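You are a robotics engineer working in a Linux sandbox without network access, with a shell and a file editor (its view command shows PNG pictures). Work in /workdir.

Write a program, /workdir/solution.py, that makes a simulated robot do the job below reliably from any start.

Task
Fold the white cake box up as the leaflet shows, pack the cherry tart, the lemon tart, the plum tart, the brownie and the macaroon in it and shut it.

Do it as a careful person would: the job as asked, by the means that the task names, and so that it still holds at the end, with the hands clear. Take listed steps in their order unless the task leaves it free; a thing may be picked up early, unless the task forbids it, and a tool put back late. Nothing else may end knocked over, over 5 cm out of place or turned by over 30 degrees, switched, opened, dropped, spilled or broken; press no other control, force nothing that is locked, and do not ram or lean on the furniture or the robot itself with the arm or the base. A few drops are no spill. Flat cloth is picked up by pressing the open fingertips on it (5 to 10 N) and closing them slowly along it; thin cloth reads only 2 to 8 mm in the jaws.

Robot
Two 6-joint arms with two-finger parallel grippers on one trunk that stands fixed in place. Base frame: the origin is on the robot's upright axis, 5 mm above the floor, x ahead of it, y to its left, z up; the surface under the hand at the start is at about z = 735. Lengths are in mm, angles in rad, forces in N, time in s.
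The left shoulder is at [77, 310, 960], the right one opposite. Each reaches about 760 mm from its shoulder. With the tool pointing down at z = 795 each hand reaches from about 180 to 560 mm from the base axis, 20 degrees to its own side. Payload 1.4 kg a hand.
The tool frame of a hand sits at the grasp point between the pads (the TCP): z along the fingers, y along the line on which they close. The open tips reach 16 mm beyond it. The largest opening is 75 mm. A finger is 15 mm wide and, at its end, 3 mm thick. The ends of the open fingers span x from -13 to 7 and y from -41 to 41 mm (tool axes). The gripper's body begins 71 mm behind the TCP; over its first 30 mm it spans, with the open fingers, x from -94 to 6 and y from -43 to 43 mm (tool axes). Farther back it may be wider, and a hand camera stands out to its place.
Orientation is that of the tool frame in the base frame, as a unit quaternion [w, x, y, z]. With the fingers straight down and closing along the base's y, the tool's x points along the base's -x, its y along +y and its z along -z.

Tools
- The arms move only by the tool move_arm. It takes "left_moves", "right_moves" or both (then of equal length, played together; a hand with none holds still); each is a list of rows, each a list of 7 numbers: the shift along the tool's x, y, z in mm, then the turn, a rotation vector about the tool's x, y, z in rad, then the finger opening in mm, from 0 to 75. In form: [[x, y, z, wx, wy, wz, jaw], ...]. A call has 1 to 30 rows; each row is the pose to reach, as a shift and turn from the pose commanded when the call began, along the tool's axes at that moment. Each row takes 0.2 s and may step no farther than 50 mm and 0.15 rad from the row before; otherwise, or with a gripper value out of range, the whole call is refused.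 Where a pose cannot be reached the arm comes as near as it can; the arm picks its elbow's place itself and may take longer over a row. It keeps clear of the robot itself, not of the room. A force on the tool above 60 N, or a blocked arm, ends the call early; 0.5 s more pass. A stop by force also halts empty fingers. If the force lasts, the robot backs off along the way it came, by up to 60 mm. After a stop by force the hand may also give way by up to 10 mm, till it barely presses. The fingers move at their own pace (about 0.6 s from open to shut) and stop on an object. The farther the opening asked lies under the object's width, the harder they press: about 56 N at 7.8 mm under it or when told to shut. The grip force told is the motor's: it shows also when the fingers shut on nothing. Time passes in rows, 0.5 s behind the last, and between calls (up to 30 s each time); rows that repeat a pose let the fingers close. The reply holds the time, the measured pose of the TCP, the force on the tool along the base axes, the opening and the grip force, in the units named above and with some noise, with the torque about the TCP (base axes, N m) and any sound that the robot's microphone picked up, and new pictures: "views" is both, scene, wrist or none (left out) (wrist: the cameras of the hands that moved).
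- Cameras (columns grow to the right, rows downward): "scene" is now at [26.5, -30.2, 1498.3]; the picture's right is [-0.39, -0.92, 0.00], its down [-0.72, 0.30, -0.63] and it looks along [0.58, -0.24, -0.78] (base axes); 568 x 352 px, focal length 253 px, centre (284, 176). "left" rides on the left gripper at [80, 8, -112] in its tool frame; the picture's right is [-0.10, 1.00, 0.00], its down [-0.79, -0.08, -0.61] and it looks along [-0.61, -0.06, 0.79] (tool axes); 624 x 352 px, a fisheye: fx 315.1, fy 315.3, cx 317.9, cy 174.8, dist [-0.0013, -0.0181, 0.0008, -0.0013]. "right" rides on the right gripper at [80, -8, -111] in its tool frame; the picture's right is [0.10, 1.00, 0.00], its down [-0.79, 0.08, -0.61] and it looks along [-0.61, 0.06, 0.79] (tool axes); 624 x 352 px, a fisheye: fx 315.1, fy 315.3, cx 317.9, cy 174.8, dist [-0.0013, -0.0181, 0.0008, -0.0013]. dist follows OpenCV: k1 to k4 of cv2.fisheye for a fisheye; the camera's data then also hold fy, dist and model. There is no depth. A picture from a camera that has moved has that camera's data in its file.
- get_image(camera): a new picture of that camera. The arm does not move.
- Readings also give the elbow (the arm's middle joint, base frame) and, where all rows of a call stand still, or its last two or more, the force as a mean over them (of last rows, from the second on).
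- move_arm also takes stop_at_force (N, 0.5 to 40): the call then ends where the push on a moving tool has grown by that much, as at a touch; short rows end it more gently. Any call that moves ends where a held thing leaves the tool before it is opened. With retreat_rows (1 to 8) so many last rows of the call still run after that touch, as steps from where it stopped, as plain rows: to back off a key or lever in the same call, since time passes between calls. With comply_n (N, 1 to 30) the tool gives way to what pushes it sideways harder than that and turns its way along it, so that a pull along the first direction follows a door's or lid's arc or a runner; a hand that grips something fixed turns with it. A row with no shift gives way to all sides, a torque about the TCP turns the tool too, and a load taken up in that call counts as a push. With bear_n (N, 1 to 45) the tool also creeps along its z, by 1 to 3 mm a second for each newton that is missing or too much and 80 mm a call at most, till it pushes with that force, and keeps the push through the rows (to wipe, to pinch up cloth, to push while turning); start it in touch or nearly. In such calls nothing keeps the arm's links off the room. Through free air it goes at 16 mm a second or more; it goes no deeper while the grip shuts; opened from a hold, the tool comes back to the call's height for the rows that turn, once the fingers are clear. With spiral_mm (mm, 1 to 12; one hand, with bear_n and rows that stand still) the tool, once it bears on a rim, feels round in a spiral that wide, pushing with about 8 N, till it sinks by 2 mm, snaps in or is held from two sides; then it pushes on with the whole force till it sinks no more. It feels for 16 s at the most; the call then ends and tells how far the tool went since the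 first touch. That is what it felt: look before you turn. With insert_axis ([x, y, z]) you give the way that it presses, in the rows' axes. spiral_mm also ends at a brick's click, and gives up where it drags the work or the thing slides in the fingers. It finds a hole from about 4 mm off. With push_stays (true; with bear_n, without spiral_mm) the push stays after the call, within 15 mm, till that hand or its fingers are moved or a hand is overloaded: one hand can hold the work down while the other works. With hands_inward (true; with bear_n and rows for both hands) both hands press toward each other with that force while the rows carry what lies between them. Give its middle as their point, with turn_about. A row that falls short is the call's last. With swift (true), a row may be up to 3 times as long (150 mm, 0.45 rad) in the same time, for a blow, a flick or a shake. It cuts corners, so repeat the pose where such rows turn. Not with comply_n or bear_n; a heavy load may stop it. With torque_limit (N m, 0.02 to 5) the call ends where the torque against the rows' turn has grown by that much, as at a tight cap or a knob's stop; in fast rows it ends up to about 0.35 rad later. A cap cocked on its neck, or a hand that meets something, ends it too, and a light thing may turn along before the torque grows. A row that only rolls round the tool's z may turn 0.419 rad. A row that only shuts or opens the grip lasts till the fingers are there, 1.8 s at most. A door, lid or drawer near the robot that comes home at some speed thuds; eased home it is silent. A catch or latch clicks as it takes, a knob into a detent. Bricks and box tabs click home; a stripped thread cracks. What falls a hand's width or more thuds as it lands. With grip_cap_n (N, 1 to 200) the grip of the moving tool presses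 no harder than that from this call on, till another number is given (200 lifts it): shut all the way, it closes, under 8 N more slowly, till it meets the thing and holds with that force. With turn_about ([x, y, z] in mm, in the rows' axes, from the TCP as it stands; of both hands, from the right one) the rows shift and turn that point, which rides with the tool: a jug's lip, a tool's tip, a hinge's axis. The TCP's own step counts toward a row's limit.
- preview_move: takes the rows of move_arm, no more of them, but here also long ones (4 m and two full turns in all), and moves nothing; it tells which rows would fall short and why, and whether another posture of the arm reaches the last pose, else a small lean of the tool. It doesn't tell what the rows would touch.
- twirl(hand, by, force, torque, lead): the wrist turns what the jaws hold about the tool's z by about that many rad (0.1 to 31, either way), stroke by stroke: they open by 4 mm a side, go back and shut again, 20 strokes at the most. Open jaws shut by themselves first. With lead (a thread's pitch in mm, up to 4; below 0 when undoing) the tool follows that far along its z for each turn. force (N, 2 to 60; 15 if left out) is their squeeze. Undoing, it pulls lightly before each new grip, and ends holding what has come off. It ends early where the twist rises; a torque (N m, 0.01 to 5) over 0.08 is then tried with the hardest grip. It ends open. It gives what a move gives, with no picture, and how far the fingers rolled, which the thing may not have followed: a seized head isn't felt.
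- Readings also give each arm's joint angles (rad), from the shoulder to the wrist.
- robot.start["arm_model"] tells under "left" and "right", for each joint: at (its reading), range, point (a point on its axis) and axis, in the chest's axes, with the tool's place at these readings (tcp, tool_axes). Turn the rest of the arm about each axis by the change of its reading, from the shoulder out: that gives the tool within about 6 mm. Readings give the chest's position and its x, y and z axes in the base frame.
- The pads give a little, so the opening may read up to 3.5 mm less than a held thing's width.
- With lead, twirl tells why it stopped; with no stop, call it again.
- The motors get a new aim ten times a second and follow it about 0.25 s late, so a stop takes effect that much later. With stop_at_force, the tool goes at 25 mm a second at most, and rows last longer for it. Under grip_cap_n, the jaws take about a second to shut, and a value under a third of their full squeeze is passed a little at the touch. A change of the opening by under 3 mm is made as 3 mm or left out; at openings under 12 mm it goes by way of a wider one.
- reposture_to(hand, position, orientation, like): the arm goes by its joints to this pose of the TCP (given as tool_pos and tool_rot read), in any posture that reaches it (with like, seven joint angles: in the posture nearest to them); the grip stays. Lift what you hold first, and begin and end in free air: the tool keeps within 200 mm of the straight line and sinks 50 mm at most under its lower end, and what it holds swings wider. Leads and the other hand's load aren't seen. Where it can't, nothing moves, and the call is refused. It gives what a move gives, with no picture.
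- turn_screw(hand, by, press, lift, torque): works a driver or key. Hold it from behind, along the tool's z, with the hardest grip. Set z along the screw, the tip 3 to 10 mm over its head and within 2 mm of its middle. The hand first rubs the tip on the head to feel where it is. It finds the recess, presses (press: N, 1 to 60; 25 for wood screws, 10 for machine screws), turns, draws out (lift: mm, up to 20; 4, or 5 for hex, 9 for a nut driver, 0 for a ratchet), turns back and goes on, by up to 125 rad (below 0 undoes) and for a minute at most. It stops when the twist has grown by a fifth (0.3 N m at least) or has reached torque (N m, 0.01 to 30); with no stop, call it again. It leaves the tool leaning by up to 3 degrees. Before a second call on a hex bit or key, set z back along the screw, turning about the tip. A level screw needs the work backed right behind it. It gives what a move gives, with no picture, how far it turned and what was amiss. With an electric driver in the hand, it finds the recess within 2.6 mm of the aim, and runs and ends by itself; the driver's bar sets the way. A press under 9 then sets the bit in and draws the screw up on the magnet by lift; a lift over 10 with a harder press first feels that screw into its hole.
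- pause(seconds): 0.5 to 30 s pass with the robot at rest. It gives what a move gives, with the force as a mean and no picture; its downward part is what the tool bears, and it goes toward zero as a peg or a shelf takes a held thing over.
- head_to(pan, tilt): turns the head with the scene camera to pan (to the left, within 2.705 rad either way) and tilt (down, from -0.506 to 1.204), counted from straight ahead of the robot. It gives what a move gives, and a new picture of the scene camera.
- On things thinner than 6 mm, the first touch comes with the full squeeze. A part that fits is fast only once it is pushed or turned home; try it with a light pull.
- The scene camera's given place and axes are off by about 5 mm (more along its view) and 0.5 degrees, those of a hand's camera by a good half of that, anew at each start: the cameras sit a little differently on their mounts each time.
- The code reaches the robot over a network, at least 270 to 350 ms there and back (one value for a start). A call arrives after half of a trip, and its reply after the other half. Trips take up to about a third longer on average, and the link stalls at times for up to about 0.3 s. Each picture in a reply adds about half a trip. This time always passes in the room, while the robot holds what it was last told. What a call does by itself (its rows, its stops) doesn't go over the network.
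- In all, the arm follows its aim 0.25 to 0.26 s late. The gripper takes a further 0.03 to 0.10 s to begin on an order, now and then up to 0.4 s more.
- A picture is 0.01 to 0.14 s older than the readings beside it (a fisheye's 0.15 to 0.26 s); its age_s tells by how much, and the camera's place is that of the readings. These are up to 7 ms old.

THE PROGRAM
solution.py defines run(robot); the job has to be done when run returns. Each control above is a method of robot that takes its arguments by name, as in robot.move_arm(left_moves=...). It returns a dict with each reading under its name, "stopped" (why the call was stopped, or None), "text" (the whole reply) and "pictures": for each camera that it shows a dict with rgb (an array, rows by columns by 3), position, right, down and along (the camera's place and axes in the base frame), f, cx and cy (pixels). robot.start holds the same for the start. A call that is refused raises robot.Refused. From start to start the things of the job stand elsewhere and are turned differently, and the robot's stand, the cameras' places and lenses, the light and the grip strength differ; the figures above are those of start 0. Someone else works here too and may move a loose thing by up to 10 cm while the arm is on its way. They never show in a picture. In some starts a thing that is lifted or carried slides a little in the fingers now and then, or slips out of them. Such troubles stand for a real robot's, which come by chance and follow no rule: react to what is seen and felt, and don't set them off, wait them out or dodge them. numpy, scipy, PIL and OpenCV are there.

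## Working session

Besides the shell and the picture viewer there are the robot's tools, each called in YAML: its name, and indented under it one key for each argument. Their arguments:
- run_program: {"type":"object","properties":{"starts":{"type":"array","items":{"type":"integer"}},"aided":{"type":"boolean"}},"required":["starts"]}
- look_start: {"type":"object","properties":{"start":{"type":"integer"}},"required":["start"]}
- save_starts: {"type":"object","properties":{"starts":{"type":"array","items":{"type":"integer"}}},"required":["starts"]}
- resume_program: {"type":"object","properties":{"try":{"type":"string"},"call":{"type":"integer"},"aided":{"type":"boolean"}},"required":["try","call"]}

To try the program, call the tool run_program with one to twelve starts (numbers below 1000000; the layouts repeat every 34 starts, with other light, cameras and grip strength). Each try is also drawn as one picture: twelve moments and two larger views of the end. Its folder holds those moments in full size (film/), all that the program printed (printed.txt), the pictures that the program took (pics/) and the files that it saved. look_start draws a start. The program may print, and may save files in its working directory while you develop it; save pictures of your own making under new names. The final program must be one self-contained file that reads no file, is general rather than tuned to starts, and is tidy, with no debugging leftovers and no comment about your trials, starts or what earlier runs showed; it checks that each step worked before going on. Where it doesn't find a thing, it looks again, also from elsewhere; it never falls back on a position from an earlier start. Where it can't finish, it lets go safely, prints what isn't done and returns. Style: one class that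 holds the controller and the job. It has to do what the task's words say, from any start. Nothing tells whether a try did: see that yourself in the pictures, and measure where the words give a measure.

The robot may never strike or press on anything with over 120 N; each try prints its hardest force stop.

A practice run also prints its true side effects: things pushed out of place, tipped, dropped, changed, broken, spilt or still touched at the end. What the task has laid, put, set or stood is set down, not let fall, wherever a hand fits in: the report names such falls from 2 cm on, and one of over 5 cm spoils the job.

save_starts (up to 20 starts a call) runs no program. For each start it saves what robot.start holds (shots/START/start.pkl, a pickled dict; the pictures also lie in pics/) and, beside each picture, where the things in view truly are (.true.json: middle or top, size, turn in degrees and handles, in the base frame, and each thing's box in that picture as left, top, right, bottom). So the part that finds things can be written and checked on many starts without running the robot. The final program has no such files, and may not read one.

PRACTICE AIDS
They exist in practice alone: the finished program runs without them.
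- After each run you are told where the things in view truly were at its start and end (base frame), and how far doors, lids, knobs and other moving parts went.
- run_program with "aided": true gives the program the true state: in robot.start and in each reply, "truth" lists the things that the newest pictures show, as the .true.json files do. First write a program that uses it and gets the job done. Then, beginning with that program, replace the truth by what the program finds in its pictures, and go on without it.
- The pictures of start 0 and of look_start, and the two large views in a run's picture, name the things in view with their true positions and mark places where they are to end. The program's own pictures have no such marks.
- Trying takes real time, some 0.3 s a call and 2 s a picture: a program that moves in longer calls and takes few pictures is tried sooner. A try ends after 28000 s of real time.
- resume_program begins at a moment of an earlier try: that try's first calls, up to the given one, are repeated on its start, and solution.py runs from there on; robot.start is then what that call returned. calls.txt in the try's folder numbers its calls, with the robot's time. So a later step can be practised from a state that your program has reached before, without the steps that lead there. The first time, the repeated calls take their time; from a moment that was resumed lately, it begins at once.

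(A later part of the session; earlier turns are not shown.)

View /tmp/a.png

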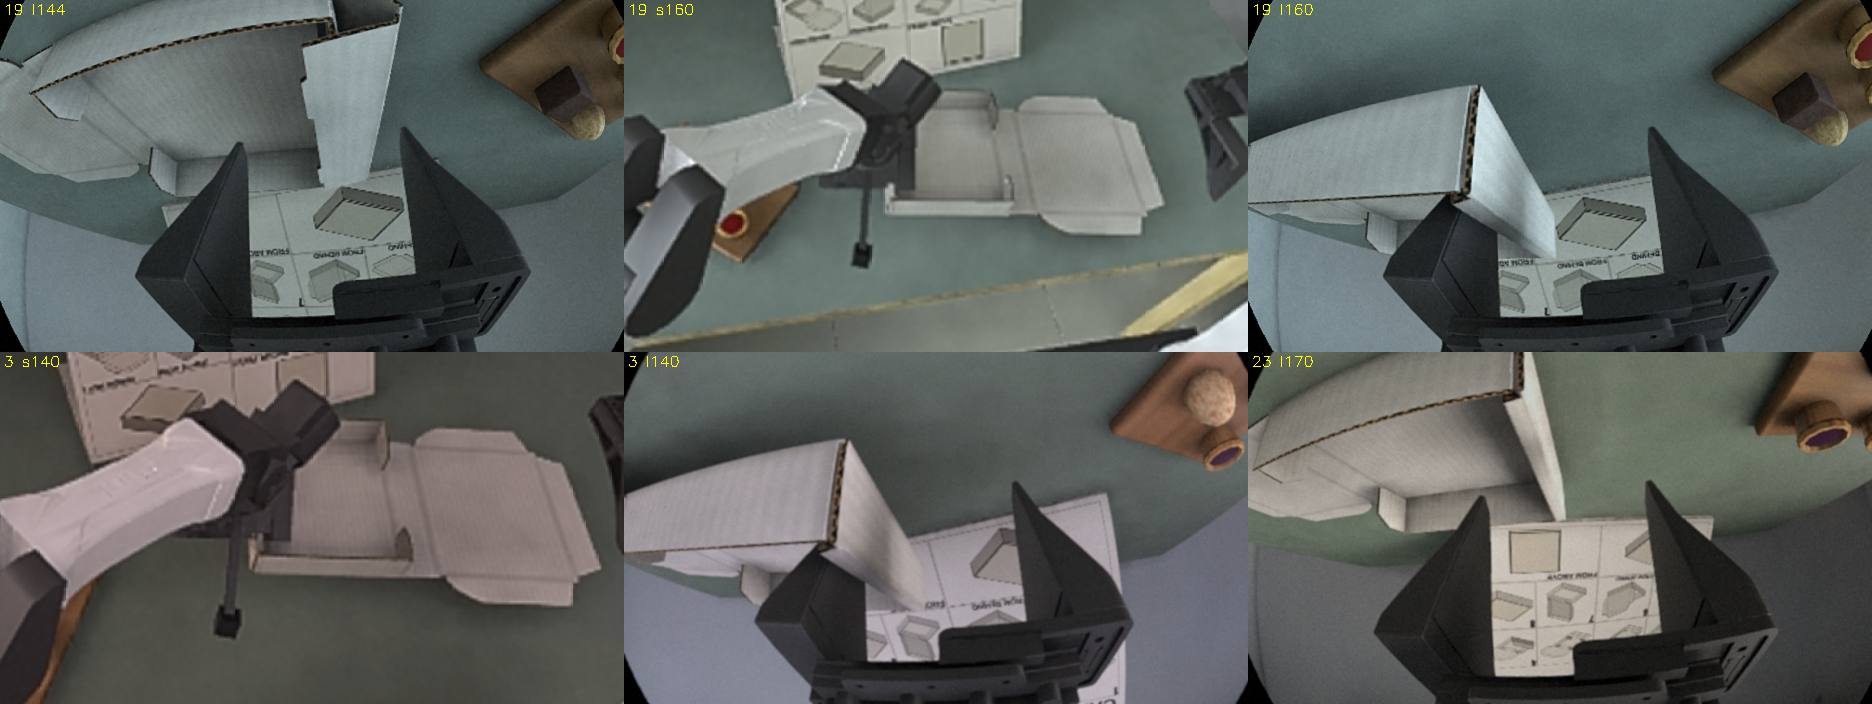

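```bash
cd /workdir; ls dev; wc -l dev/p*.py; cat dev/p0_head.py
```

```text
an1.py
an2.py
an3.py
an4.py
an5.py
an6.py
an7.py
an8.py
an_arms.py
base0.py
bx.py
cam.py
dbg.py
e_dent.py
e_ear.py
e_l0.py
e_l1.py
e_part.py
e_roll.py
e_x.py
earsim.py
exp.py
exp1.py
exp_arms.py
exp_click.py
exp_horn.py
exp_lift.py
exp_lift2.py
exp_pack.py
exp_roll.py
exp_shut.py
exp_stroke.py
exp_stroke2.py
exp_tuck.py
fake.py
fk.sh
fl.py
jt.py
kin.py
lib.py
logs.py
lp.py
mac.py
map.py
mk.sh
mont.py
nt.sh
old
old_p1.txt
ortho.py
ov.py
p0_head.py
p1_arm.py
p2_see.py
p3_survey.py
p4_fold.py
p5_plan.py
p6_pack.py
p7_shut.py
p8_job.py
part.sh
pd.py
pd2.py
pd3.py
reach.py
sm.sh
st_bend.py
st_first.py
t_drag.py
t_first.py
t_pack.py
t_roll.py
t_roll2.py
t_see.py
t_shut.py
tab.py
tab2.py
tips.py
tr.py
truetip.py
vis.py
zoom.py
   307 dev/p0_head.py
   320 dev/p1_arm.py
   286 dev/p2_see.py
   100 dev/p3_survey.py
   449 dev/p4_fold.py
   171 dev/p5_plan.py
   207 dev/p6_pack.py
   112 dev/p7_shut.py
    71 dev/p8_job.py
    20 dev/pd.py
    43 dev/pd2.py
    17 dev/pd3.py
  2103 total
"""Folds the cake box as its leaflet shows, packs the five pastries in it and shuts it.

Lengths are in mm and poses are 4x4 matrices. The box frame has its origin on the table under the
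middle of the box's floor, u towards the box's right side, v towards its back and z up.
"""
import re
from collections import namedtuple
from contextlib import suppress
from functools import partial
from itertools import product

import cv2
import numpy as np
from scipy.spatial import ConvexHull
from scipy.spatial.distance import cdist
from scipy.spatial.transform import Rotation

HANDS = ('left', 'right')
OTHER = {'left': 'right', 'right': 'left'}
UP = np.array([0., 0., 1.])


def rotation(vector):
    return cv2.Rodrigues(np.asarray(vector, float))[0]


def rotvec(matrix):
    return Rotation.from_matrix(matrix).as_rotvec()


def unit(v):
    v = np.asarray(v, float)
    return v / (np.linalg.norm(v, axis=-1, keepdims=True) + 1e-12)


def about(axis, degrees):
    return rotation(unit(axis) * np.radians(degrees))


def pose(R=np.eye(3), p=(0, 0, 0)):
    M = np.eye(4)
    M[:3, :3], M[:3, 3] = R, p
    return M


def inverse(M):
    return pose(M[:3, :3].T, -M[:3, :3].T @ M[:3, 3])


def apply(M, points):
    return np.asarray(points, float) @ M[:3, :3].T + M[:3, 3]


def nudged(M, twist):
    """The pose shifted by twist[:3] and turned on the spot by twist[3:]."""
    return pose(rotation(twist[3:]) @ M[:3, :3], M[:3, 3] + twist[:3])


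def gap(A, B):
    """The twist that nudges pose A into pose B."""
    return np.r_[B[:3, 3] - A[:3, 3], rotvec(B[:3, :3] @ A[:3, :3].T)]


def inside(polygon, points):
    a = np.asarray(polygon, float)
    b = np.roll(a, -1, 0)
    x, y = points[:, 0, None], points[:, 1, None]
    cross = (b[:, 0] - a[:, 0]) * (y - a[:, 1]) / (b[:, 1] - a[:, 1] + 1e-12) + a[:, 0]
    return (((a[:, 1] > y) != (b[:, 1] > y)) & (x < cross)).sum(1) % 2 == 1


def project(picture, points):
    """Pixels of points that are given in the camera's own frame."""
    x, y, z = points[..., 0], points[..., 1], points[..., 2]
    if picture.get('model') == 'fisheye':
        r = np.hypot(x, y) + 1e-9
        angle = np.arctan2(r, z)
        scale = angle * np.polyval([*picture['dist'][::-1], 1], np.minimum(angle, 1.4) ** 2) / r
    else:
        scale = 1 / np.maximum(z, 1.)
    return np.stack([picture['cx'] + picture['f'] * scale * x,
                     picture['cy'] + picture.get('fy', picture['f']) * scale * y], -1)


def rays(picture, pixels):
    """Unit rays through pixels, in the camera's own frame."""
    pixels = np.asarray(pixels, float)
    x = (pixels[..., 0] - picture['cx']) / picture['f']
    y = (pixels[..., 1] - picture['cy']) / picture.get('fy', picture['f'])
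    if picture.get('model') != 'fisheye':
        return unit(np.stack([x, y, np.ones_like(x)], -1))
    angle = r = np.hypot(x, y) + 1e-9
    for _ in range(6):
        angle = r / np.polyval([*picture['dist'][::-1], 1], angle ** 2)
    return np.stack([np.sin(angle) * x / r, np.sin(angle) * y / r, np.cos(angle)], -1)


def sample(image, pixels):
    pixels = np.asarray(pixels, np.float32)
    return cv2.remap(image, pixels[..., 0], pixels[..., 1], cv2.INTER_LINEAR, borderMode=cv2.BORDER_REPLICATE)


def corners(low, high):
    return np.array([[x, y, z] for x in (low[0], high[0]) for y in (low[1], high[1]) for z in (low[2], high[2])], float)


def filled(vertices):
    """Points along the edges of a convex body."""
    pairs = np.unique(np.sort(ConvexHull(vertices).simplices[:, [[0, 1], [1, 2], [2, 0]]].reshape(-1, 2)), axis=0)
    return np.unique(np.vstack([np.linspace(a, b, int(np.linalg.norm(b - a) / 18) + 2) for a, b in vertices[pairs]]), axis=0)


def finer(path, parts):
    """The path with each leg cut into parts."""
    path = np.array(path, float)
    return np.vstack([path[:1], *np.linspace(path[:-1], path[1:], parts + 1, axis=1)[:, 1:]])


def polar(radius, degrees):
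    return radius * np.array([np.cos(np.radians(degrees)), np.sin(np.radians(degrees))])


def wrapped(radians):
    return (radians + np.pi) % (2 * np.pi) - np.pi


# A grid of places (x, y) on and around the table, CELL apart.
CELL = 4.
GRID = np.stack(np.meshgrid(np.arange(0, 1100, CELL), np.arange(-900, 760, CELL), indexing='ij'), -1)


def cells(points):
    """Column and row of places in the grid."""
    return (np.asarray(points)[..., 1::-1] - GRID[0, 0, ::-1]) / CELL


def disc(radius):
    return cv2.getStructuringElement(cv2.MORPH_ELLIPSE, (2 * radius + 1,) * 2)


def grown(mask, radius):
    return cv2.dilate(mask.astype(np.uint8), disc(radius)) > 0


def opened(mask, radius):
    return grown(~grown(~mask, radius), radius)


def depth(mask):
    """For each cell of the grid how far it lies inside the mask."""
    inner, outer = (cv2.distanceTransform(part.astype(np.uint8), cv2.DIST_L2, 5) for part in (mask, ~mask))
    return CELL * (inner - outer)


def largest_patch(mask):
    count, labels = cv2.connectedComponents(mask.astype(np.uint8))
    return mask & (labels == np.bincount(labels.ravel(), mask.ravel(), count).argmax())


def convex(mask):
    if not mask.any():
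        return mask
    return cv2.fillConvexPoly(mask.astype(np.uint8), cv2.convexHull(np.argwhere(mask)[:, ::-1].astype(np.int32)), 1) > 0


def beyond_edge(score):
    """The cells beyond the straight line that cuts the most negative score off the near side of the grid."""
    def cut(degrees):
        steps = ((GRID @ polar(1, degrees) + 900) / CELL).astype(int)
        total = np.cumsum(np.bincount(steps.ravel(), score.ravel()))
        return total.min(), steps > total.argmin()

    return min(map(cut, range(-50, 51)), key=lambda option: option[0])[1]


def blank_panels():
    """name: (parent, point on the crease, direction away from the crease, outline), on the flat blank."""
    def both(half):
        return half + [(-u, v) for u, v in half[::-1]]

    panels = {
        'floor': (None, None, None, both([(96.5, -86.5), (96.5, 86.5)])),
        'front': ('floor', (0, -86.5), (0, -1), both([(97.7, -127.7), (97.7, -86.5)])),
        'top': ('front', (0, -127.7), (0, -1), both([(93.7, -134.5), (93.7, -127.7)])),
        'inner': ('top', (0, -134.5), (0, -1), both([(37.5, -173.4), (37.5, -176.1), (72, -176.1), (72, -173.4),
                                                     (91.7, -173.4), (93, -134.5)])),
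        'back': ('floor', (0, 86.5), (0, 1), both([(96.5, 86.5), (96.5, 127.5)])),
        'lid': ('back', (0, 127.5), (0, 1), both([(92.3, 127.5), (92.3, 290.5)])),
        'flap': ('lid', (0, 290.5), (0, 1), both([(86.2, 290.5), (75.2, 323.5)]))}
    for name, s in (('R', 1), ('L', -1)):
        def mirrored(points):
            return [(s * u, v) for u, v in points][::s]

        panels['side' + name] = ('floor', (s * 96.5, 0), (s, 0), mirrored(
            [(96.5, -83.2), (137.5, -83.2), (137.5, 83.2), (96.5, 83.2)]))
        panels['fear' + name] = ('side' + name, (s * 117, -83.2), (0, -1), mirrored(
            [(99.8, -135.3), (124.3, -135.3), (135.4, -117.5), (135.4, -83.2), (99.8, -83.2)]))
        panels['bear' + name] = ('side' + name, (s * 117, 83.2), (0, 1), mirrored(
            [(99.5, 83.2), (135.4, 83.2), (135.4, 112.7), (124.3, 130.8), (99.5, 130.8)]))
        panels['wing' + name] = ('lid', (s * 92.3, 209), (s, 0), mirrored(
            [(92.3, 132), (102, 135.8), (111, 145.2), (118.3, 155.8), (124.8, 170), (124.8, 271), (92.3, 284)]))
    return panels


CARD = 3.
PANELS = blank_panels()
NAMES = list(PANELS)
LENGTH = {name: ((np.array(outline) - point) @ away).max() for name, (_, point, away, outline) in PANELS.items() if point}
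LENGTH['inner'] = 39.
SLOTS = [[(s * 36.5, -77.6), (s * 72.8, -77.6), (s * 72.8, -81.4), (s * 36.5, -81.4)][::s] for s in (1, -1)]


def turned_body(*rings, sides=16):
    """Points round a body, from its rings (radius, height)."""
    return np.array([[*polar(radius, (k + .5) * 360 / sides), z] for radius, z in rings for k in range(sides)])


# For each pastry its width, the height at which to grip it, its body and the part of it that shows its own colour.
Pastry = namedtuple('Pastry', 'width waist body face')
TART = Pastry(46, 10, turned_body((19, 0), (23, 20)), turned_body((17, 20)))
PASTRIES = {'cherry tart': TART, 'lemon tart': TART, 'plum tart': TART,
            'brownie': Pastry(40, 11, *[turned_body((28, 0), (28, 24), sides=4)] * 2),
            'macaroon': Pastry(42, 6, *[turned_body((20, 0), (21, 6), (18, 16), (10, 23), (1, 25))] * 2)}

# The thickness of their board, the height at which they are carried, and places (u, v) for them in the box.
BOARD, CARRY = 12., 62.
BERTHS = [(-49, 38), (-49, -32), (49, 38), (49, -32), (0, 3), (0, 44), (0, -38), (-56, 3), (56, 3)]

# Colours against the white card's, as logarithms of red to green, green to blue and brightness: means and spreads.
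COLOURS = {'cherry tart': ((1.1, 0, -1.2), (.3, .27, .35)),
           'lemon tart': ((.19, 1.2, -.5), (.06, .27, .35)),
           'plum tart': ((.48, -.4, -1.1), (.15, .25, .35)),
           'brownie': ((.25, .1, -1.15), (.05, .06, .35)),
           'macaroon': ((.13, .24, -.1), (.045, .05, .3)),
           'crust': ((.23, .48, -.4), (.05, .1, .35)),
           'board': ((.29, .33, -.75), (.055, .09, .35)),
           'table': ((-.25, .1, -.7), (.12, .08, .45)),
           'grey': ((0, 0, -.5), (.04, .05, .7))}
IN_GLARE = {'cherry tart': ('plum tart', 'brownie'), 'plum tart': ('brownie',), 'lemon tart': ('macaroon',)}

# The right arm at zero angles, from the chest; the left one is its mirror image.
AXIS_POINTS = np.array([[60, -300, 0], [80, -300, 0], [80, -300, 264], [20, -300, 509], [20, -300, 583],
                        [20, -300, 583]], float)
AXES = np.array([[0, 0, 1], [0, 1, 0], [0, 1, 0], [0, 1, 0], [1, 0, 0], [0, 1, 0]], float)
TOOL = pose(about([1, 0, 0], -90), [64, -133.7, 583])
MIRROR = {'right': np.eye(4), 'left': np.diag([1., -1, 1, 1])}
SHOULDER = {hand: apply(MIRROR[hand], AXIS_POINTS[0]) for hand in HANDS}
SPAN = np.array([[-2.58, -1.53, .3, -1.535, .04, -2.055], [3.01, 2.05, 3.05, 1.535, 3.1, 2.055]])
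STIFFNESS = np.array([68, 68, 68, 8.5, 8.5, 8.5]) * 1000
MOST_GIVE = .35
JOINT_LAG = np.array([.005, .011, .010, .008, .008, .008])

# In the tool frame: one finger with the jaws shut, the rest of the hand, and the end of the fingers.
FINGER = np.array([[6.5, 0, 16], [6.5, 2.5, 16], [-5.5, 0, 16], [-5.5, 2.5, 16], [7, 0, -66], [7, 25, -66],
                   [7, 25, -50], [7, 8, -12], [-56, 0, -36], [-56, 20, -40], [-94, 0, -55], [-94, 25, -55]], float)
BODY = [corners((-94, -45, -100), (7, 45, -62)), corners((-78, -34, -190), (-10, 34, -100)),
        corners((-10, -22, -126), (95, 22, -98))]
FILLED = [filled(part) for part in [FINGER] + BODY]
TIP = np.array([.5, 0, 16])

# A waypoint: true pose, jaw opening, the push to exert there (force and moment) and speed in mm a second.
Way = namedtuple('Way', 'pose jaw push speed', defaults=(None, np.zeros(6), None))

# How a hand stands to a crease: which way round, where along it, and how far it leans to its camera's side.
Stance = namedtuple('Stance', 'hand flip along pitch')

# How a hand presses on the card: where in the box frame, with what heading, and how far it leans to its camera's side.
Hold = namedtuple('Hold', 'hand u v heading pitch')

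# How a hand holds a pastry: the place of its foot, the way the fingers point, how far they lean and fall short of its middle,
# and the height at which they grip it.
Grasp = namedtuple('Grasp', 'x y z heading pitch short waist')

# A stroke presses this hard (N) and rolls the hand from HEEL to TILT. A crease keeps the share SET of what it was bent
# beyond FLEX. A flap counts as flat below FLAT, and its edge slides on a finger beyond STEEP (degrees).
PRESS, HEEL, TILT, SET, FLEX, FLAT, STEEP = 24., -5.5, 32., .62, 14., 8., 96.

# For each kind of flap the angle to bend it to, the angle at which it should rest afterwards, and the least that will do.
FOLDS = {'side': (163, 77, 75), 'top': (135, 52, 52), 'front': (84, 26, 26), 'wing': (165, 87, 83), 'flap': (112, 48, 48)}

# Angles and spreads of the creases that the locked front wall holds.
LOCKED = {'front': (89, 1), 'top': (88, 1), 'inner': (91, 1), 'sideR': (88.5, 1), 'sideL': (88.5, 1), 'fearR': (90, 1), 'fearL': (90, 1)}

# Angles from which to start looking for a panel that hangs on another one of unknown angle.
GUESSES = {'inner': (0, 30, 57, 99), 'lid': (0, 15, 30, 45, 60, 95)}

# Room to spare for a hand: no more than AMPLE is looked for, and with less than ENOUGH the box is moved.
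AMPLE, ENOUGH = 20., 4.

# Where the hands wait, and the place of the box (x, y, yaw) at which both arms reach best round it.
PARKED = {hand: Way(pose(np.diag([-1., 1, -1]), [250, y, 1000]), 75.) for hand, y in zip(HANDS, (480, -480))}
WORKPLACE = np.array([415, -75, np.radians(185)])

# A step of the job and the creases that it bends: plan() gives its room and how the hands stand, do() takes the latter.
Step = namedtuple('Step', 'what creases plan do')

# Layout of the filter's state: the box's pose, each arm's joint offsets and remaining pose error,
# the scene camera's pose error and the angles of the creases (degrees).
BOX, PLACE = slice(0, 6), [0, 1, 5]
OFFSETS = {'left': slice(6, 12), 'right': slice(18, 24)}
SLACK = {'left': slice(12, 18), 'right': slice(24, 30), 'scene': slice(30, 36)}
CREASE = {name: 35 + i for i, name in enumerate(NAMES) if i}
SLACK_SD = np.array([1.5, 1.5, 1.5, .006, .006, .006])


class Trouble(Exception):
    """A step that could not be done."""
```

```bash
cd /workdir; cat dev/p4_fold.py
```

```text
    # ------------------------------------------------------------------ placing fingers at a crease

    def crease(self, name, along=0.):
        """A frame on the underside of a panel's crease: x along it, y away from the parent, z up from the parent."""
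        parent, point, away, _ = PANELS[name]
        R = np.array([[away[1], -away[0], 0], [*away, 0], UP]).T
        return self.box() @ self.panel_poses()[parent] @ pose(R, [*point, 0]) @ pose(p=[along, 0, 0])

    @staticmethod
    def fingertip(frame, stance, point, tilt, jaw, force=(0, 0), offset=0.):
        """The end of the fingers at a point (out, up) from a crease, exerting a force (out, up) there.

        The jaws close across the crease, and the tilt raises the outer finger. The offset tells how far
        outward from the middle of the jaws the point lies.
        """
        R = about([1, 0, 0], tilt)
        point, force = np.array([stance.along, *point]), frame[:3, 1:3] @ force
        M = (frame @ pose(R @ about([0, 1, 0], -stance.flip * stance.pitch), point + .1 * abs(stance.pitch) * R[:, 2])
             @ pose(np.diag([-stance.flip, stance.flip, -1.]), [0, -offset, 0]) @ pose(p=-TIP))
        return Way(M, float(np.clip(jaw, 0, 75)), np.r_[force, np.cross(apply(frame, point) - M[:3, 3], force)])

    def astride(self, frame, stance, inset, tilt, jaw, height=0., press=0., share=0.):
        """The inner fingertip on the card inside a crease, the outer one beyond it, where it bears a share of the press."""
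        way = self.fingertip(frame, stance, (-inset - 2.5, CARD + height), tilt, jaw, (0, -press), -jaw / 2 - 2.5)
        return way._replace(push=way.push - np.r_[0, 0, 0, share * press * jaw * frame[:3, 0]])

    @staticmethod
    def stances(hands, alongs, pitches):
        """All stances of these kinds, those from early in each list first."""
        stances = [Stance(*kind) for kind in product(hands, (1, -1), alongs, pitches)]
        return sorted(stances, key=lambda s: 3 * hands.index(s.hand) + .7 * alongs.index(s.along) + 2 * pitches.index(s.pitch))

    def hover(self, hand, make):
        """Brings a hand to the waypoint that make() gives and looks, till the box is seen to have stayed."""
        for _ in range(4):
            way = make()
            self.see(self.travel(hand, way.pose, way.jaw, hold=2, views='both', grip=200))
            if np.linalg.norm(gap(way.pose, make().pose) * [1, 1, .3, 100, 100, 100]) < 15:
                return
        raise Trouble('the box keeps moving')

    # ------------------------------------------------------------------ bending a flap against a braced finger

    def profile(self, name):
        """Length and angle of a flap out to the corner that a finger takes; how far out and up the flap reaches."""
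        poses = self.panel_poses()
        to_crease = inverse(self.crease(name)) @ self.box()
        chain = {'top': ('top', 'inner'), 'front': ('front', 'top', 'inner')}.get(name, (name,))
        ends = [apply(to_crease @ poses[part], [*(np.add(PANELS[part][1], LENGTH[part] * np.array(PANELS[part][2]))), CARD / 2])
                for part in chain]
        y, z = ends[int(name == 'top' or name == 'front' and self.angle(name) < FLAT)][1:] - [0, CARD / 2]
        return np.hypot(y, z), np.degrees(np.arctan2(z, y)), max(0., *(end[1] for end in ends)), max(end[2] for end in ends)

    @staticmethod
    def stroke(length, inset, start, target):
        """Tilts, jaw openings and flap angles of a stroke.

        The hand first rolls the flap up without sliding on its edge; if the flap is then steep enough
        to slide, the jaws close on to the target.
        """
        def edge(angle, tilt):
            """The opening at which the outer finger touches the flap, and how far up the finger its edge lies."""
            root = polar(CARD / 2, angle - 90 - tilt) + polar(inset + 2.5, -tilt) + polar(CARD / 2, -90 - tilt)
            end = root + polar(length, angle - tilt)
            at_tip = root[0] + (end[0] - root[0]) * np.clip(-root[1] / (end[1] - root[1] + 1e-9), 0, 1)
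            return max(end[0], at_tip if angle > 90 else 0) - 2.5, end[1]

        first = -np.degrees(np.arctan2(CARD, length + inset + 6)) if start < FLAT else 0.
        path, angle, grip = [], start, edge(start, first)[1]
        for tilt in np.linspace(first, TILT, 9):
            while angle < min(target, 88 + tilt) and edge(angle + .5, tilt)[1] <= grip:
                angle += .5
            path.append((tilt, edge(angle, tilt)[0], angle))
        if angle > STEEP:
            path += [(TILT, edge(step, TILT)[0], step) for step in np.linspace(angle, target, int(abs(target - angle) / 9) + 2)[1:]]
        return path

    def flap_stance(self, name):
        frame, points = self.crease(name), self.obstacles(box=False)

        def room(stance):
            at = partial(self.astride, frame, stance, 36)
            ways = [self.astride(frame, stance, 22, HEEL, 75, press=PRESS, share=.5), at(TILT, 18, press=PRESS),
                    at(TILT, 60, press=PRESS), at(0, 75, 75)]
            least = self.room(stance.hand, ways, points)
            return least + 12 * (least > 8 and not stance.pitch)

        alongs = {'side': (0, -25, 25, -50, 50), 'wing': (0, -25, 25), 'flap': (0, -25, 25)}.get(name[:4], (0,))
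        return self.roomiest(self.stances(('right', 'left'), alongs, (0, 12, 22)), room)

    def side_stance(self, pick):
        """Of the sides still to be folded, the one that pick (max or min) takes by its room."""
        names = sorted(('sideR', 'sideL'), key=self.angle)
        plans = {name: self.flap_stance(name) for name in names[:1 + int(self.angle(names[1]) < 74)]}
        name = pick(sorted(plans, reverse=True), key=lambda each: min(plans[each][0], AMPLE))
        return plans[name][0], (name, plans[name][1])

    def level_on(self, hand, at, axis):
        """Rolls a pressing hand from its outer fingertip towards the inner one. Returns the tilt at which both bear."""
        most = -np.inf
        for tilt in np.arange(HEEL, 1.5, .7):
            moment = axis @ self.move(**{hand: [at(tilt)]})[hand + '_moment']
            most = max(most, moment)
            if moment < most - .6:
                return tilt - .35
        return HEEL + 1 if most < 0 else -2.

    def approach(self, name, stance, target):
        """Brings a hand over a flap. Returns the stroke to make and the maker of its waypoints."""
        def plan():
            length, start, extent, height = self.profile(name)
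            inset = min(48. if name == 'front' else 36., 68 - extent)
            at = partial(self.astride, self.crease(name), stance, inset)
            return at(0, 75, max(height + 20, 58)), self.stroke(length, inset, max(0., start), target + start - self.angle(name)), at

        if np.linalg.norm(gap(self.goal[stance.hand].pose, plan()[0].pose) * [1, 1, .3, 100, 100, 100]) > 25:
            self.hover(stance.hand, lambda: plan()[0])
        return plan()

    def prise(self, name, stance, misses):
        """Lifts a flat flap by friction on its edge, with the outer fingertip starting on the table. Returns as bend does.

        The top of the front wall is pinched gently, or the crease next to it would bend in its stead.
        The table helps to take the pinch, unless it has proved slippery.
        """
        above, ((_, width, start), *path), at = self.approach(name, stance, 90)
        hand, gentle, spare, relief = stance.hand, name == 'top', at.args[2] - 10, .4 * self.slippery
        firm = not gentle and self.off_trunk(hand, at(HEEL, 75, press=PRESS + 6, share=.5)) > 2
        pressing = partial(at, jaw=75, press=PRESS + 6 * firm, share=.5)
        self.move(**{hand: [above, at(HEEL, 75, 10), at(HEEL, 75, 2)._replace(speed=30), pressing(HEEL)]}, speed=100)
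        first = self.level_on(hand, pressing, self.crease(name)[:3, 0])
        ways = [pressing(first + 6.5 * part, share=.5 - .2 * part - min(4 * part, relief))._replace(jaw=width - spare)
                for part in np.linspace(-.25, 1, 21).clip(0) ** 1.5]
        path = [point for point in path if first + 7 < point[0] and (gentle or point[0] < 17)]
        ways += [pressing(tilt, jaw=jaw, share=.35 * (1 - tilt / TILT) - relief)._replace(jaw=jaw - spare) for tilt, jaw, _ in path]
        self.move(**{hand: ways}, speed=20, grip=(9 if gentle else 22) * (1, 1.2, .85)[misses % 3])
        return path[-1][2] - start + self.angle(name), at

    def bend(self, name, stance, target):
        """One stroke on a flap that stands off the table; it stays held. Returns the angle planned and the maker of the waypoints."""
        above, ((_, width, start), *path), at = self.approach(name, stance, target)
        _, last_jaw, last_angle = path[-1]
        reached, low = last_angle - start + self.angle(name), name not in ('front', 'top') and start < 20
        through, spare = reached > target - 3, 9 + 9 * low
        ways = [above._replace(speed=100), at(0, 75, 5)._replace(speed=100), at(0, 75, -1)._replace(speed=30), at(0, 75, press=PRESS),
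                *[at(0, width, press=PRESS)._replace(jaw=width - spare)] * 5]
        for tilt, jaw, angle in path:
            pinch = jaw - spare * (angle < last_angle - 5 or not through)
            way = at(tilt, jaw, press=PRESS, share=-.25 * self.slippery)
            ways.append(way._replace(jaw=float(np.clip(pinch, last_jaw * through, 75))))
        self.move(**{stance.hand: ways}, speed=45 - 15 * low, hold=8 if through else 1, grip=8 if name == 'top' else 13 + 2 * low)
        return reached, at

    def unbend(self, hand, at, height):
        """Lets a bent flap go, rises and takes pictures."""
        self.slippery |= np.linalg.norm(gap(self.tool(hand), self.goal[hand].pose)[:2]) > 16
        jaw, tilt = self.reading[hand + '_gripper_width'], np.degrees(np.linalg.norm(gap(at(0, 75).pose, self.goal[hand].pose)[3:]))
        ways = [at(tilt - 4, min(jaw + 15, 75), press=PRESS), at(tilt / 2, min(max(jaw + 15, 65), 75), press=PRESS / 2),
                at(0, 75, press=8), at(0, 75, 3), at(0, 75, height)]
        return self.move(**{hand: ways}, speed=90, hold=2, grip=200, views='both')

    def fold_flap(self, name, stance):
        """Strokes a flap till it is seen to rest steeply enough."""
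        target, wanted, enough = FOLDS[name.rstrip('RL')]
        self.calibrate(stance.hand)
        self.park(OTHER[stance.hand])
        misses = 0
        for _ in range(14):
            before = self.angle(name)
            if before >= (enough if misses else wanted) or misses > 4:
                break
            if name != 'front' and before < FLAT + 9 * (misses > 0):
                reached, at = self.prise(name, stance, misses + self.failures)
            else:
                reached, at = self.bend(name, stance, target)
            reply = self.unbend(stance.hand, at, 90 if name == 'front' else 65)
            self.loosen(**{name: (max(before, SET * (min(reached, 150) - FLEX)), 8)})
            self.see(reply, name, highest=self.angle(name) + 16)
            misses = (misses + 1) * (self.angle(name) < before + 2)
            if self.juts_out():
                break
        if self.angle(name) < enough:
            raise Trouble('a flap springs back too far')

    # ------------------------------------------------------------------ holding the card down

    def holding(self, hold, height=0., press=0.):
        """Both open fingertips on the card, or at a height above it."""
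        frame = self.box() @ pose(about(UP, hold.heading), [hold.u, hold.v, CARD])
        return self.fingertip(frame, Stance(hold.hand, -1, 0, hold.pitch), (0, height), 0, 75, (0, -press))

    def hold_down(self, hold):
        at = partial(self.holding, hold)
        self.hover(hold.hand, lambda: at(65))
        self.move(**{hold.hand: [at(65), at(6), at(-1)._replace(speed=30), at(0, PRESS)]}, speed=100, hold=1)

    def lift_off(self, hand):
        """Stops pressing, opens the jaws if they grip, and parks the hand."""
        way, width = self.goal[hand], self.reading[hand + '_gripper_width']
        jaw = min(width + 18, 75.) if width > 3 else way.jaw
        if way.push.any() or jaw > way.jaw + 3:
            self.move(**{hand: [way._replace(jaw=jaw), way._replace(jaw=jaw, push=way.push / 6), Way(way.pose, jaw)]}, hold=1)
        self.park(hand)

    # ------------------------------------------------------------------ the ears

    def ear_ways(self, name, stance):
        """The back of the inner finger hooks the ear round, the jaws pinch it to its side wall and let it go."""
        side = PANELS[name][0]
        frame, sense = self.crease(side), -np.prod(np.sign(PANELS[name][1]))
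        flare = LENGTH[side] * np.cos(np.radians(np.clip(self.angle(side), 75, 90)))

        def at(inner, outer, beyond, height=12):
            return self.astride(frame, stance._replace(along=sense * (83.2 + beyond)), inner, 0, inner + outer, height)

        pinch, end = 6.5 if name.startswith('bear') else 22.5, 52 - .3 * stance.pitch
        path = finer([(-17 - flare, 29 + flare, end), (2 - flare, 10 + flare, end), (16, 10 + flare, end - 6),
                      (28, 10 + flare, end - 21), (33, 9 + flare, 5), (28, 4, -18), (pinch, 1.5, -28)], 3)
        away = finer([path[-1], (30, 2, -24), (52, 2, -20)], 3)
        return (at(*path[0], 62), [at(*point) for point in path],
                [at(*point) for point in away] + [at(52, 16, -20), at(52, 16, -20, 62), at(37, 38, 5, 75)])

    def ear_stances(self, name):
        """A stance at the ear for one hand, and a hold on the card for the other."""
        points, ways, holds = self.obstacles(box=False), {}, {}
        aside = -45 * np.sign(PANELS[name][1][0])
        places = {'left': (-60, -115) if name.startswith('bear') else (-162,),
                  'right': (190,) if name.startswith('bear') else (60, 115)}
        for hand, heading in zip(HANDS, (-90, 90)):
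            options = [Hold(hand, u, v, heading + turn, pitch)
                       for pitch, u, v, turn in product((38, 25), (0, aside), places[hand], (0, -30, 30)) if v > -160 or not turn]
            holds[OTHER[hand]] = options
        alone, chosen = {}, {}

        def hold_room(stance, hold):
            held = self.holding(hold, 0, PRESS)
            if hold not in alone:
                alone[hold] = self.room(hold.hand, [held, self.holding(hold, 65)], points)
            return min(alone[hold], self.room(stance.hand, ways[stance], points, held) - 8) if alone[hold] > 0 else alone[hold]

        def room(stance):
            above, sweep, away = self.ear_ways(name, stance)
            ways[stance] = [away[-3], away[-1], *sweep[::6], above]
            least = self.room(stance.hand, ways[stance], points)
            if least > 0:
                least, chosen[stance] = self.roomiest(holds[stance.hand], partial(hold_room, stance))
            return least

        least, stance = self.roomiest(self.stances(('right', 'left'), [0], (20, 30, 10)), room)
        return least, (chosen.get(stance), stance)

    def fold_ear(self, name, choice):
        hold, stance = choice
        hand, enough = stance.hand, 85 if name.startswith('bear') else 66
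        for each in HANDS:
            self.calibrate(each)
        self.park(hand)
        self.hold_down(hold)
        for _ in range(3):
            if self.angle(name) < enough:
                self.hover(hand, lambda: self.ear_ways(name, stance)[0])
                above, sweep, away = self.ear_ways(name, stance)
                self.move(**{hand: [above] + sweep}, speed=60, hold=5, grip=10)
                reply = self.move(**{hand: away}, speed=80, hold=2, grip=200, views='both')
                self.loosen(**{name: (enough + 8, 8)})
                self.see(reply, PANELS[name][0], name)
        if self.angle(name) < enough:
            raise Trouble('an ear springs back too far')
        self.park(hand)
        self.lift_off(hold.hand)

    # ------------------------------------------------------------------ the front wall

    def roll_ways(self, stance):
        """With the outer fingertip braced at the front wall's foot, the inner one levels the inner wall and rolls it over."""
        frame = self.crease('front')

        def at(lean, jaw, foot=(4, 0), force=(0, 0)):
            return self.fingertip(frame, stance, foot, -lean, jaw, force, jaw / 2 + 2.5)

        level = [at(62, 60, (32, 8)), at(62, 60, (8, 1)), at(62, 60, force=(-5, -8)),
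                 *(at(*point, force=(-12, -12)) for point in finer([(62, 60), (51, 57), (42, 60)], 3)), at(42, 60, force=(-8, -20))]
        path = finer([(42, 60), (35, 54), (30, 47), (26, 39), (22, 31), (17, 23)], 3)
        return at(56, 60, (62, 40)), level, [at(*point, force=(-5, -30)) for point in path]

    def upright(self, stance):
        """The room and the stance for the same hand when it stands upright over the front wall."""
        return self.roomiest([stance._replace(pitch=stance.pitch + more) for more in (0, 8, 16, 24)], lambda option: min(
            self.ease(stance.hand, self.fingertip(self.crease('front'), option, (-4, z), 0, 40)) for z in (4, 70)))

    def roll_stances(self):
        """Stances of the hand that holds the front wall up and of the one that rolls the inner wall over."""
        frame, points = self.crease('front'), self.obstacles(box=False)

        def room(pair):
            holder, roller = pair
            at = partial(self.astride, frame, holder, 34)
            held = at(TILT + 4, 52, press=PRESS)
            least = self.room(holder.hand, [held, at(0, 75, press=PRESS), at(0, 75, 90)], points)
            if least < 0:
                return least
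            above, _, roll = self.roll_ways(roller)
            return min(least, self.room(roller.hand, [above, *roll[::5]], points, held), self.upright(roller)[0])

        return self.roomiest([(holder, roller) for roller in self.stances(['left'], (45, -45), (0, 12, 24))
                              for holder in self.stances(['right'], [-50 * np.sign(roller.along)], (12, 0, 22))], room)

    def level_inner_wall(self, holder, roller):
        """Brings the rolling hand on to the wall that the other holds up. The box gives way a little, as both hands feel."""
        above = self.roll_ways(roller)[0]
        self.see(self.travel(roller.hand, above.pose, above.jaw, hold=2, views='both'), 'top')
        above, level, _ = self.roll_ways(roller)
        pivot = apply(self.tool(holder.hand), TIP)
        self.move(**{roller.hand: [above] + level}, speed=60, hold=1)
        shift = apply(self.tool(holder.hand), TIP) - pivot
        tips = apply(self.tool(roller.hand), TIP + np.outer([-.5, .5], [0, level[-1].jaw, 0])) - shift
        turn = min(0., apply(inverse(self.crease('front')), tips)[:, 1].max()) / (roller.along - holder.along)
        self.x[PLACE] = *(pivot + shift + rotation(turn * UP) @ (self.x[:3] - pivot))[:2], self.x[5] + turn

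    def roll_down(self, holder, roller):
        """One hand holds the front wall up while the other rolls the inner wall down over the ears, and stays there."""
        hand = roller.hand
        self.park(hand)
        _, held = self.bend('front', holder, FOLDS['front'][0])
        self.loosen(front=(81, 3), fearR=(93, 6), fearL=(93, 6))
        self.level_inner_wall(holder, roller); rep(self,'left','front',*WATCH)
        _, level, roll = self.roll_ways(roller)
        held = partial(self.astride, self.crease('front'), *held.args[1:])
        back = partial(self.astride, self.crease('front'), holder, 48, TILT)
        self.move(**{holder.hand: [held(TILT, 66, press=PRESS), held(TILT, 66, press=3), held(TILT, 70, 2), back(75, 2),
                                   back(75, press=PRESS), back(60, press=PRESS)]}, speed=50, hold=2, grip=10); rep(self,'left','front',*WATCH)
        for _ in range(3):
            self.move(**{hand: roll}, speed=45, hold=3, grip=40); rep(self,'left','front',*WATCH)
            if self.reading[hand + '_gripper_width'] < roll[-1].jaw + 6:
                break
            self.move(**{hand: roll[::-2] + level[:-3:-1]}, speed=45, hold=3); rep(self,'left','front',*WATCH)
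        else:
            self.move(**{hand: level[::-1]}, speed=60)
            raise Trouble('the inner wall jams on the ears')
        away = [*[back(75, press=PRESS)] * 3, back(75, press=6), back(75, 4), self.astride(self.crease('front'), holder, 95, TILT, 75, 65)]
        self.move(**{hand: [roll[-1]._replace(push=roll[-1].push / 3)], holder.hand: away}, speed=80); rep(self,'left','front',*WATCH)
        self.loosen(**LOCKED)
        self.park(holder.hand)

    def squeeze_home(self, stance):
        """The jaws squeeze and rock the double wall till its tabs are over their slots, then ease off and draw them down.

        While they squeeze hard, the fingertips stay well above the inner wall's foot, where they would get caught.
        """
        def at(height, tilt, jaw, press=0., out=-3.4):
            return self.fingertip(frame, stance, (out, height), tilt, jaw, (0, -press))

        hand, frame = stance.hand, self.crease('front')
        self.move(**{hand: [*[at(13, -2, 36, out=-14)] * 4, at(13, -2, 0)]}, speed=70, hold=6, grip=200); rep(self,'left','front',*WATCH)
        for _ in range(3):
            if self.reading[hand + '_gripper_width'] > 9.5:
                rocking = ((-7, 5), (-7, 5), (0, 15), (10, 20), (10, 20), (10, 20), (0, 5))
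                ways = [at(13, tilt, 0, press) for tilt, press in rocking]
                self.move(**{hand: [way for way in ways if self.solve(hand, way.pose, leeway=.1) is not None]}, speed=45, hold=1); rep(self,'left','front',*WATCH)
        for press in (3, 9):
            if self.clicks < 2:
                self.move(**{hand: [at(13 - press / 3, 1, 0, press)]}, hold=4, grip=1); rep(self,'left','front',*WATCH)
        ways = [*[at(9, 0, 0)] * 2, *[at(11, 0, 75)] * 5, at(70, 0, 75)]
        self.see(self.move(**{hand: ways}, speed=80, hold=2, grip=9, views='both'), 'front', 'inner'); rep(self,'left','front',*WATCH)

    def press_home(self):
        """Both open fingertips press on the top of the double wall, over its tabs, if a hand has room for that."""
        def room(option):
            return self.room(option.hand, [self.holding(option, 42, 15), self.holding(option, 75)], points)

        points = self.obstacles(box=False)
        least, hold = self.roomiest([Hold(hand, 0, -80, heading, pitch)
                                     for pitch, hand, heading in product((0, 12, 24), HANDS, (90, -90))], room)
        if least > 0:
            at = partial(self.holding, hold)
            self.park(OTHER[hold.hand])
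            self.hover(hold.hand, lambda: at(75))
            self.move(**{hold.hand: [at(75), at(48), at(42)._replace(speed=30), *[at(42, 15)] * 4, at(42), at(75)]}, speed=80); rep(self,hold.hand,'front',*WATCH)

    def double_wall(self, pair):
        """Rolls the inner wall down, if it is not, and locks its tabs in the floor."""
        def over(height):
            return self.fingertip(self.crease('front'), stance, (-12, height), 0, 50)

        holder, roller = pair
        stance = self.upright(roller)[1]
        if self.clicks < 2:
            if self.angle('front') + self.angle('top') + self.angle('inner') > 245:
                self.park(holder.hand)
                self.hover(roller.hand, lambda: over(70))
                self.move(**{roller.hand: [over(70), over(13)]}, speed=80)
            else:
                self.roll_down(holder, roller)
            self.squeeze_home(stance)
        if self.clicks or self.angle('front') > 80:
            self.press_home()
        if self.clicks < 2:
            raise Trouble('the tabs did not click home')
        self.loosen(**LOCKED)
        self.rims = self.rim_points(locked=True)

    # ------------------------------------------------------------------ the back wall

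    def raise_ways(self, wing, stance):
        """A hand takes the lid by a wing, swings it up about the back crease, lets it back to where it rests and leaves."""
        hinge, frame = self.crease('back'), self.crease(wing)

        def at(angle, lift=0., jaw=0., height=11.):
            swung = hinge @ pose(about([1, 0, 0], max(0., angle - self.angle('back')))) @ inverse(hinge) @ frame
            return self.fingertip(swung, stance, (0, height), 0, jaw, (0, lift))

        swing = finer([(0, 0), (12, 7), (28, 7), (56, 4), (85, 4), (85, 4), (60, 2), (35, 0)], 3)
        return [at(0, 0, 40, 62), at(0, 0, 40), *[at(0)] * 5], [at(*point) for point in swing], [*[at(35, 0, 36)] * 4, at(35, 0, 36, 70)]

    def raise_stances(self):
        """A hold on the floor for the left hand, and a wing with a stance at it for the right one."""
        points, chosen = self.obstacles(box=False), {}

        def room(option):
            take, swing, leave = self.raise_ways(*option)
            least = self.room('right', [take[0], *swing[::6], leave[-1]], points)
            if least > 0:
                aside = -30 * np.sign(PANELS[option[0]][1][0])
                holds = [Hold('left', aside, v, heading, pitch) for v in (40, 25) for pitch in (30, 38) for heading in (-90, -75, -60, -120)]
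                own, chosen[option] = self.roomiest(holds, lambda hold: self.room(
                    'left', [self.holding(hold, 0, PRESS)], points, swing[12]) if self.ease('left', self.holding(hold, 65)) > 0 else -1)
                least = min(least, own)
            return least

        options = [(wing, Stance('right', -side, along * side, -backward))
                   for backward, along in product((33, 24), (9, 30)) for wing, side in (('wingR', 1), ('wingL', -1))]
        least, option = self.roomiest(options, room)
        return least, (chosen.get(option), option)

    def raise_back(self, choice):
        hold, option = choice
        self.park('right')
        self.hold_down(hold)
        self.hover('right', lambda: self.raise_ways(*option)[0][0])
        take, swing, leave = self.raise_ways(*option)
        self.move(right=take + swing, speed=60, grip=30)
        reply = self.move(right=leave, speed=80, hold=2, grip=200, views='both')
        self.loosen(back=(35, 8))
        self.see(reply, 'back')
        if self.angle('back') + self.angle('lid') < 27:
            raise Trouble('the back wall did not come up')
        self.park('right')
        self.lift_off('left')
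```

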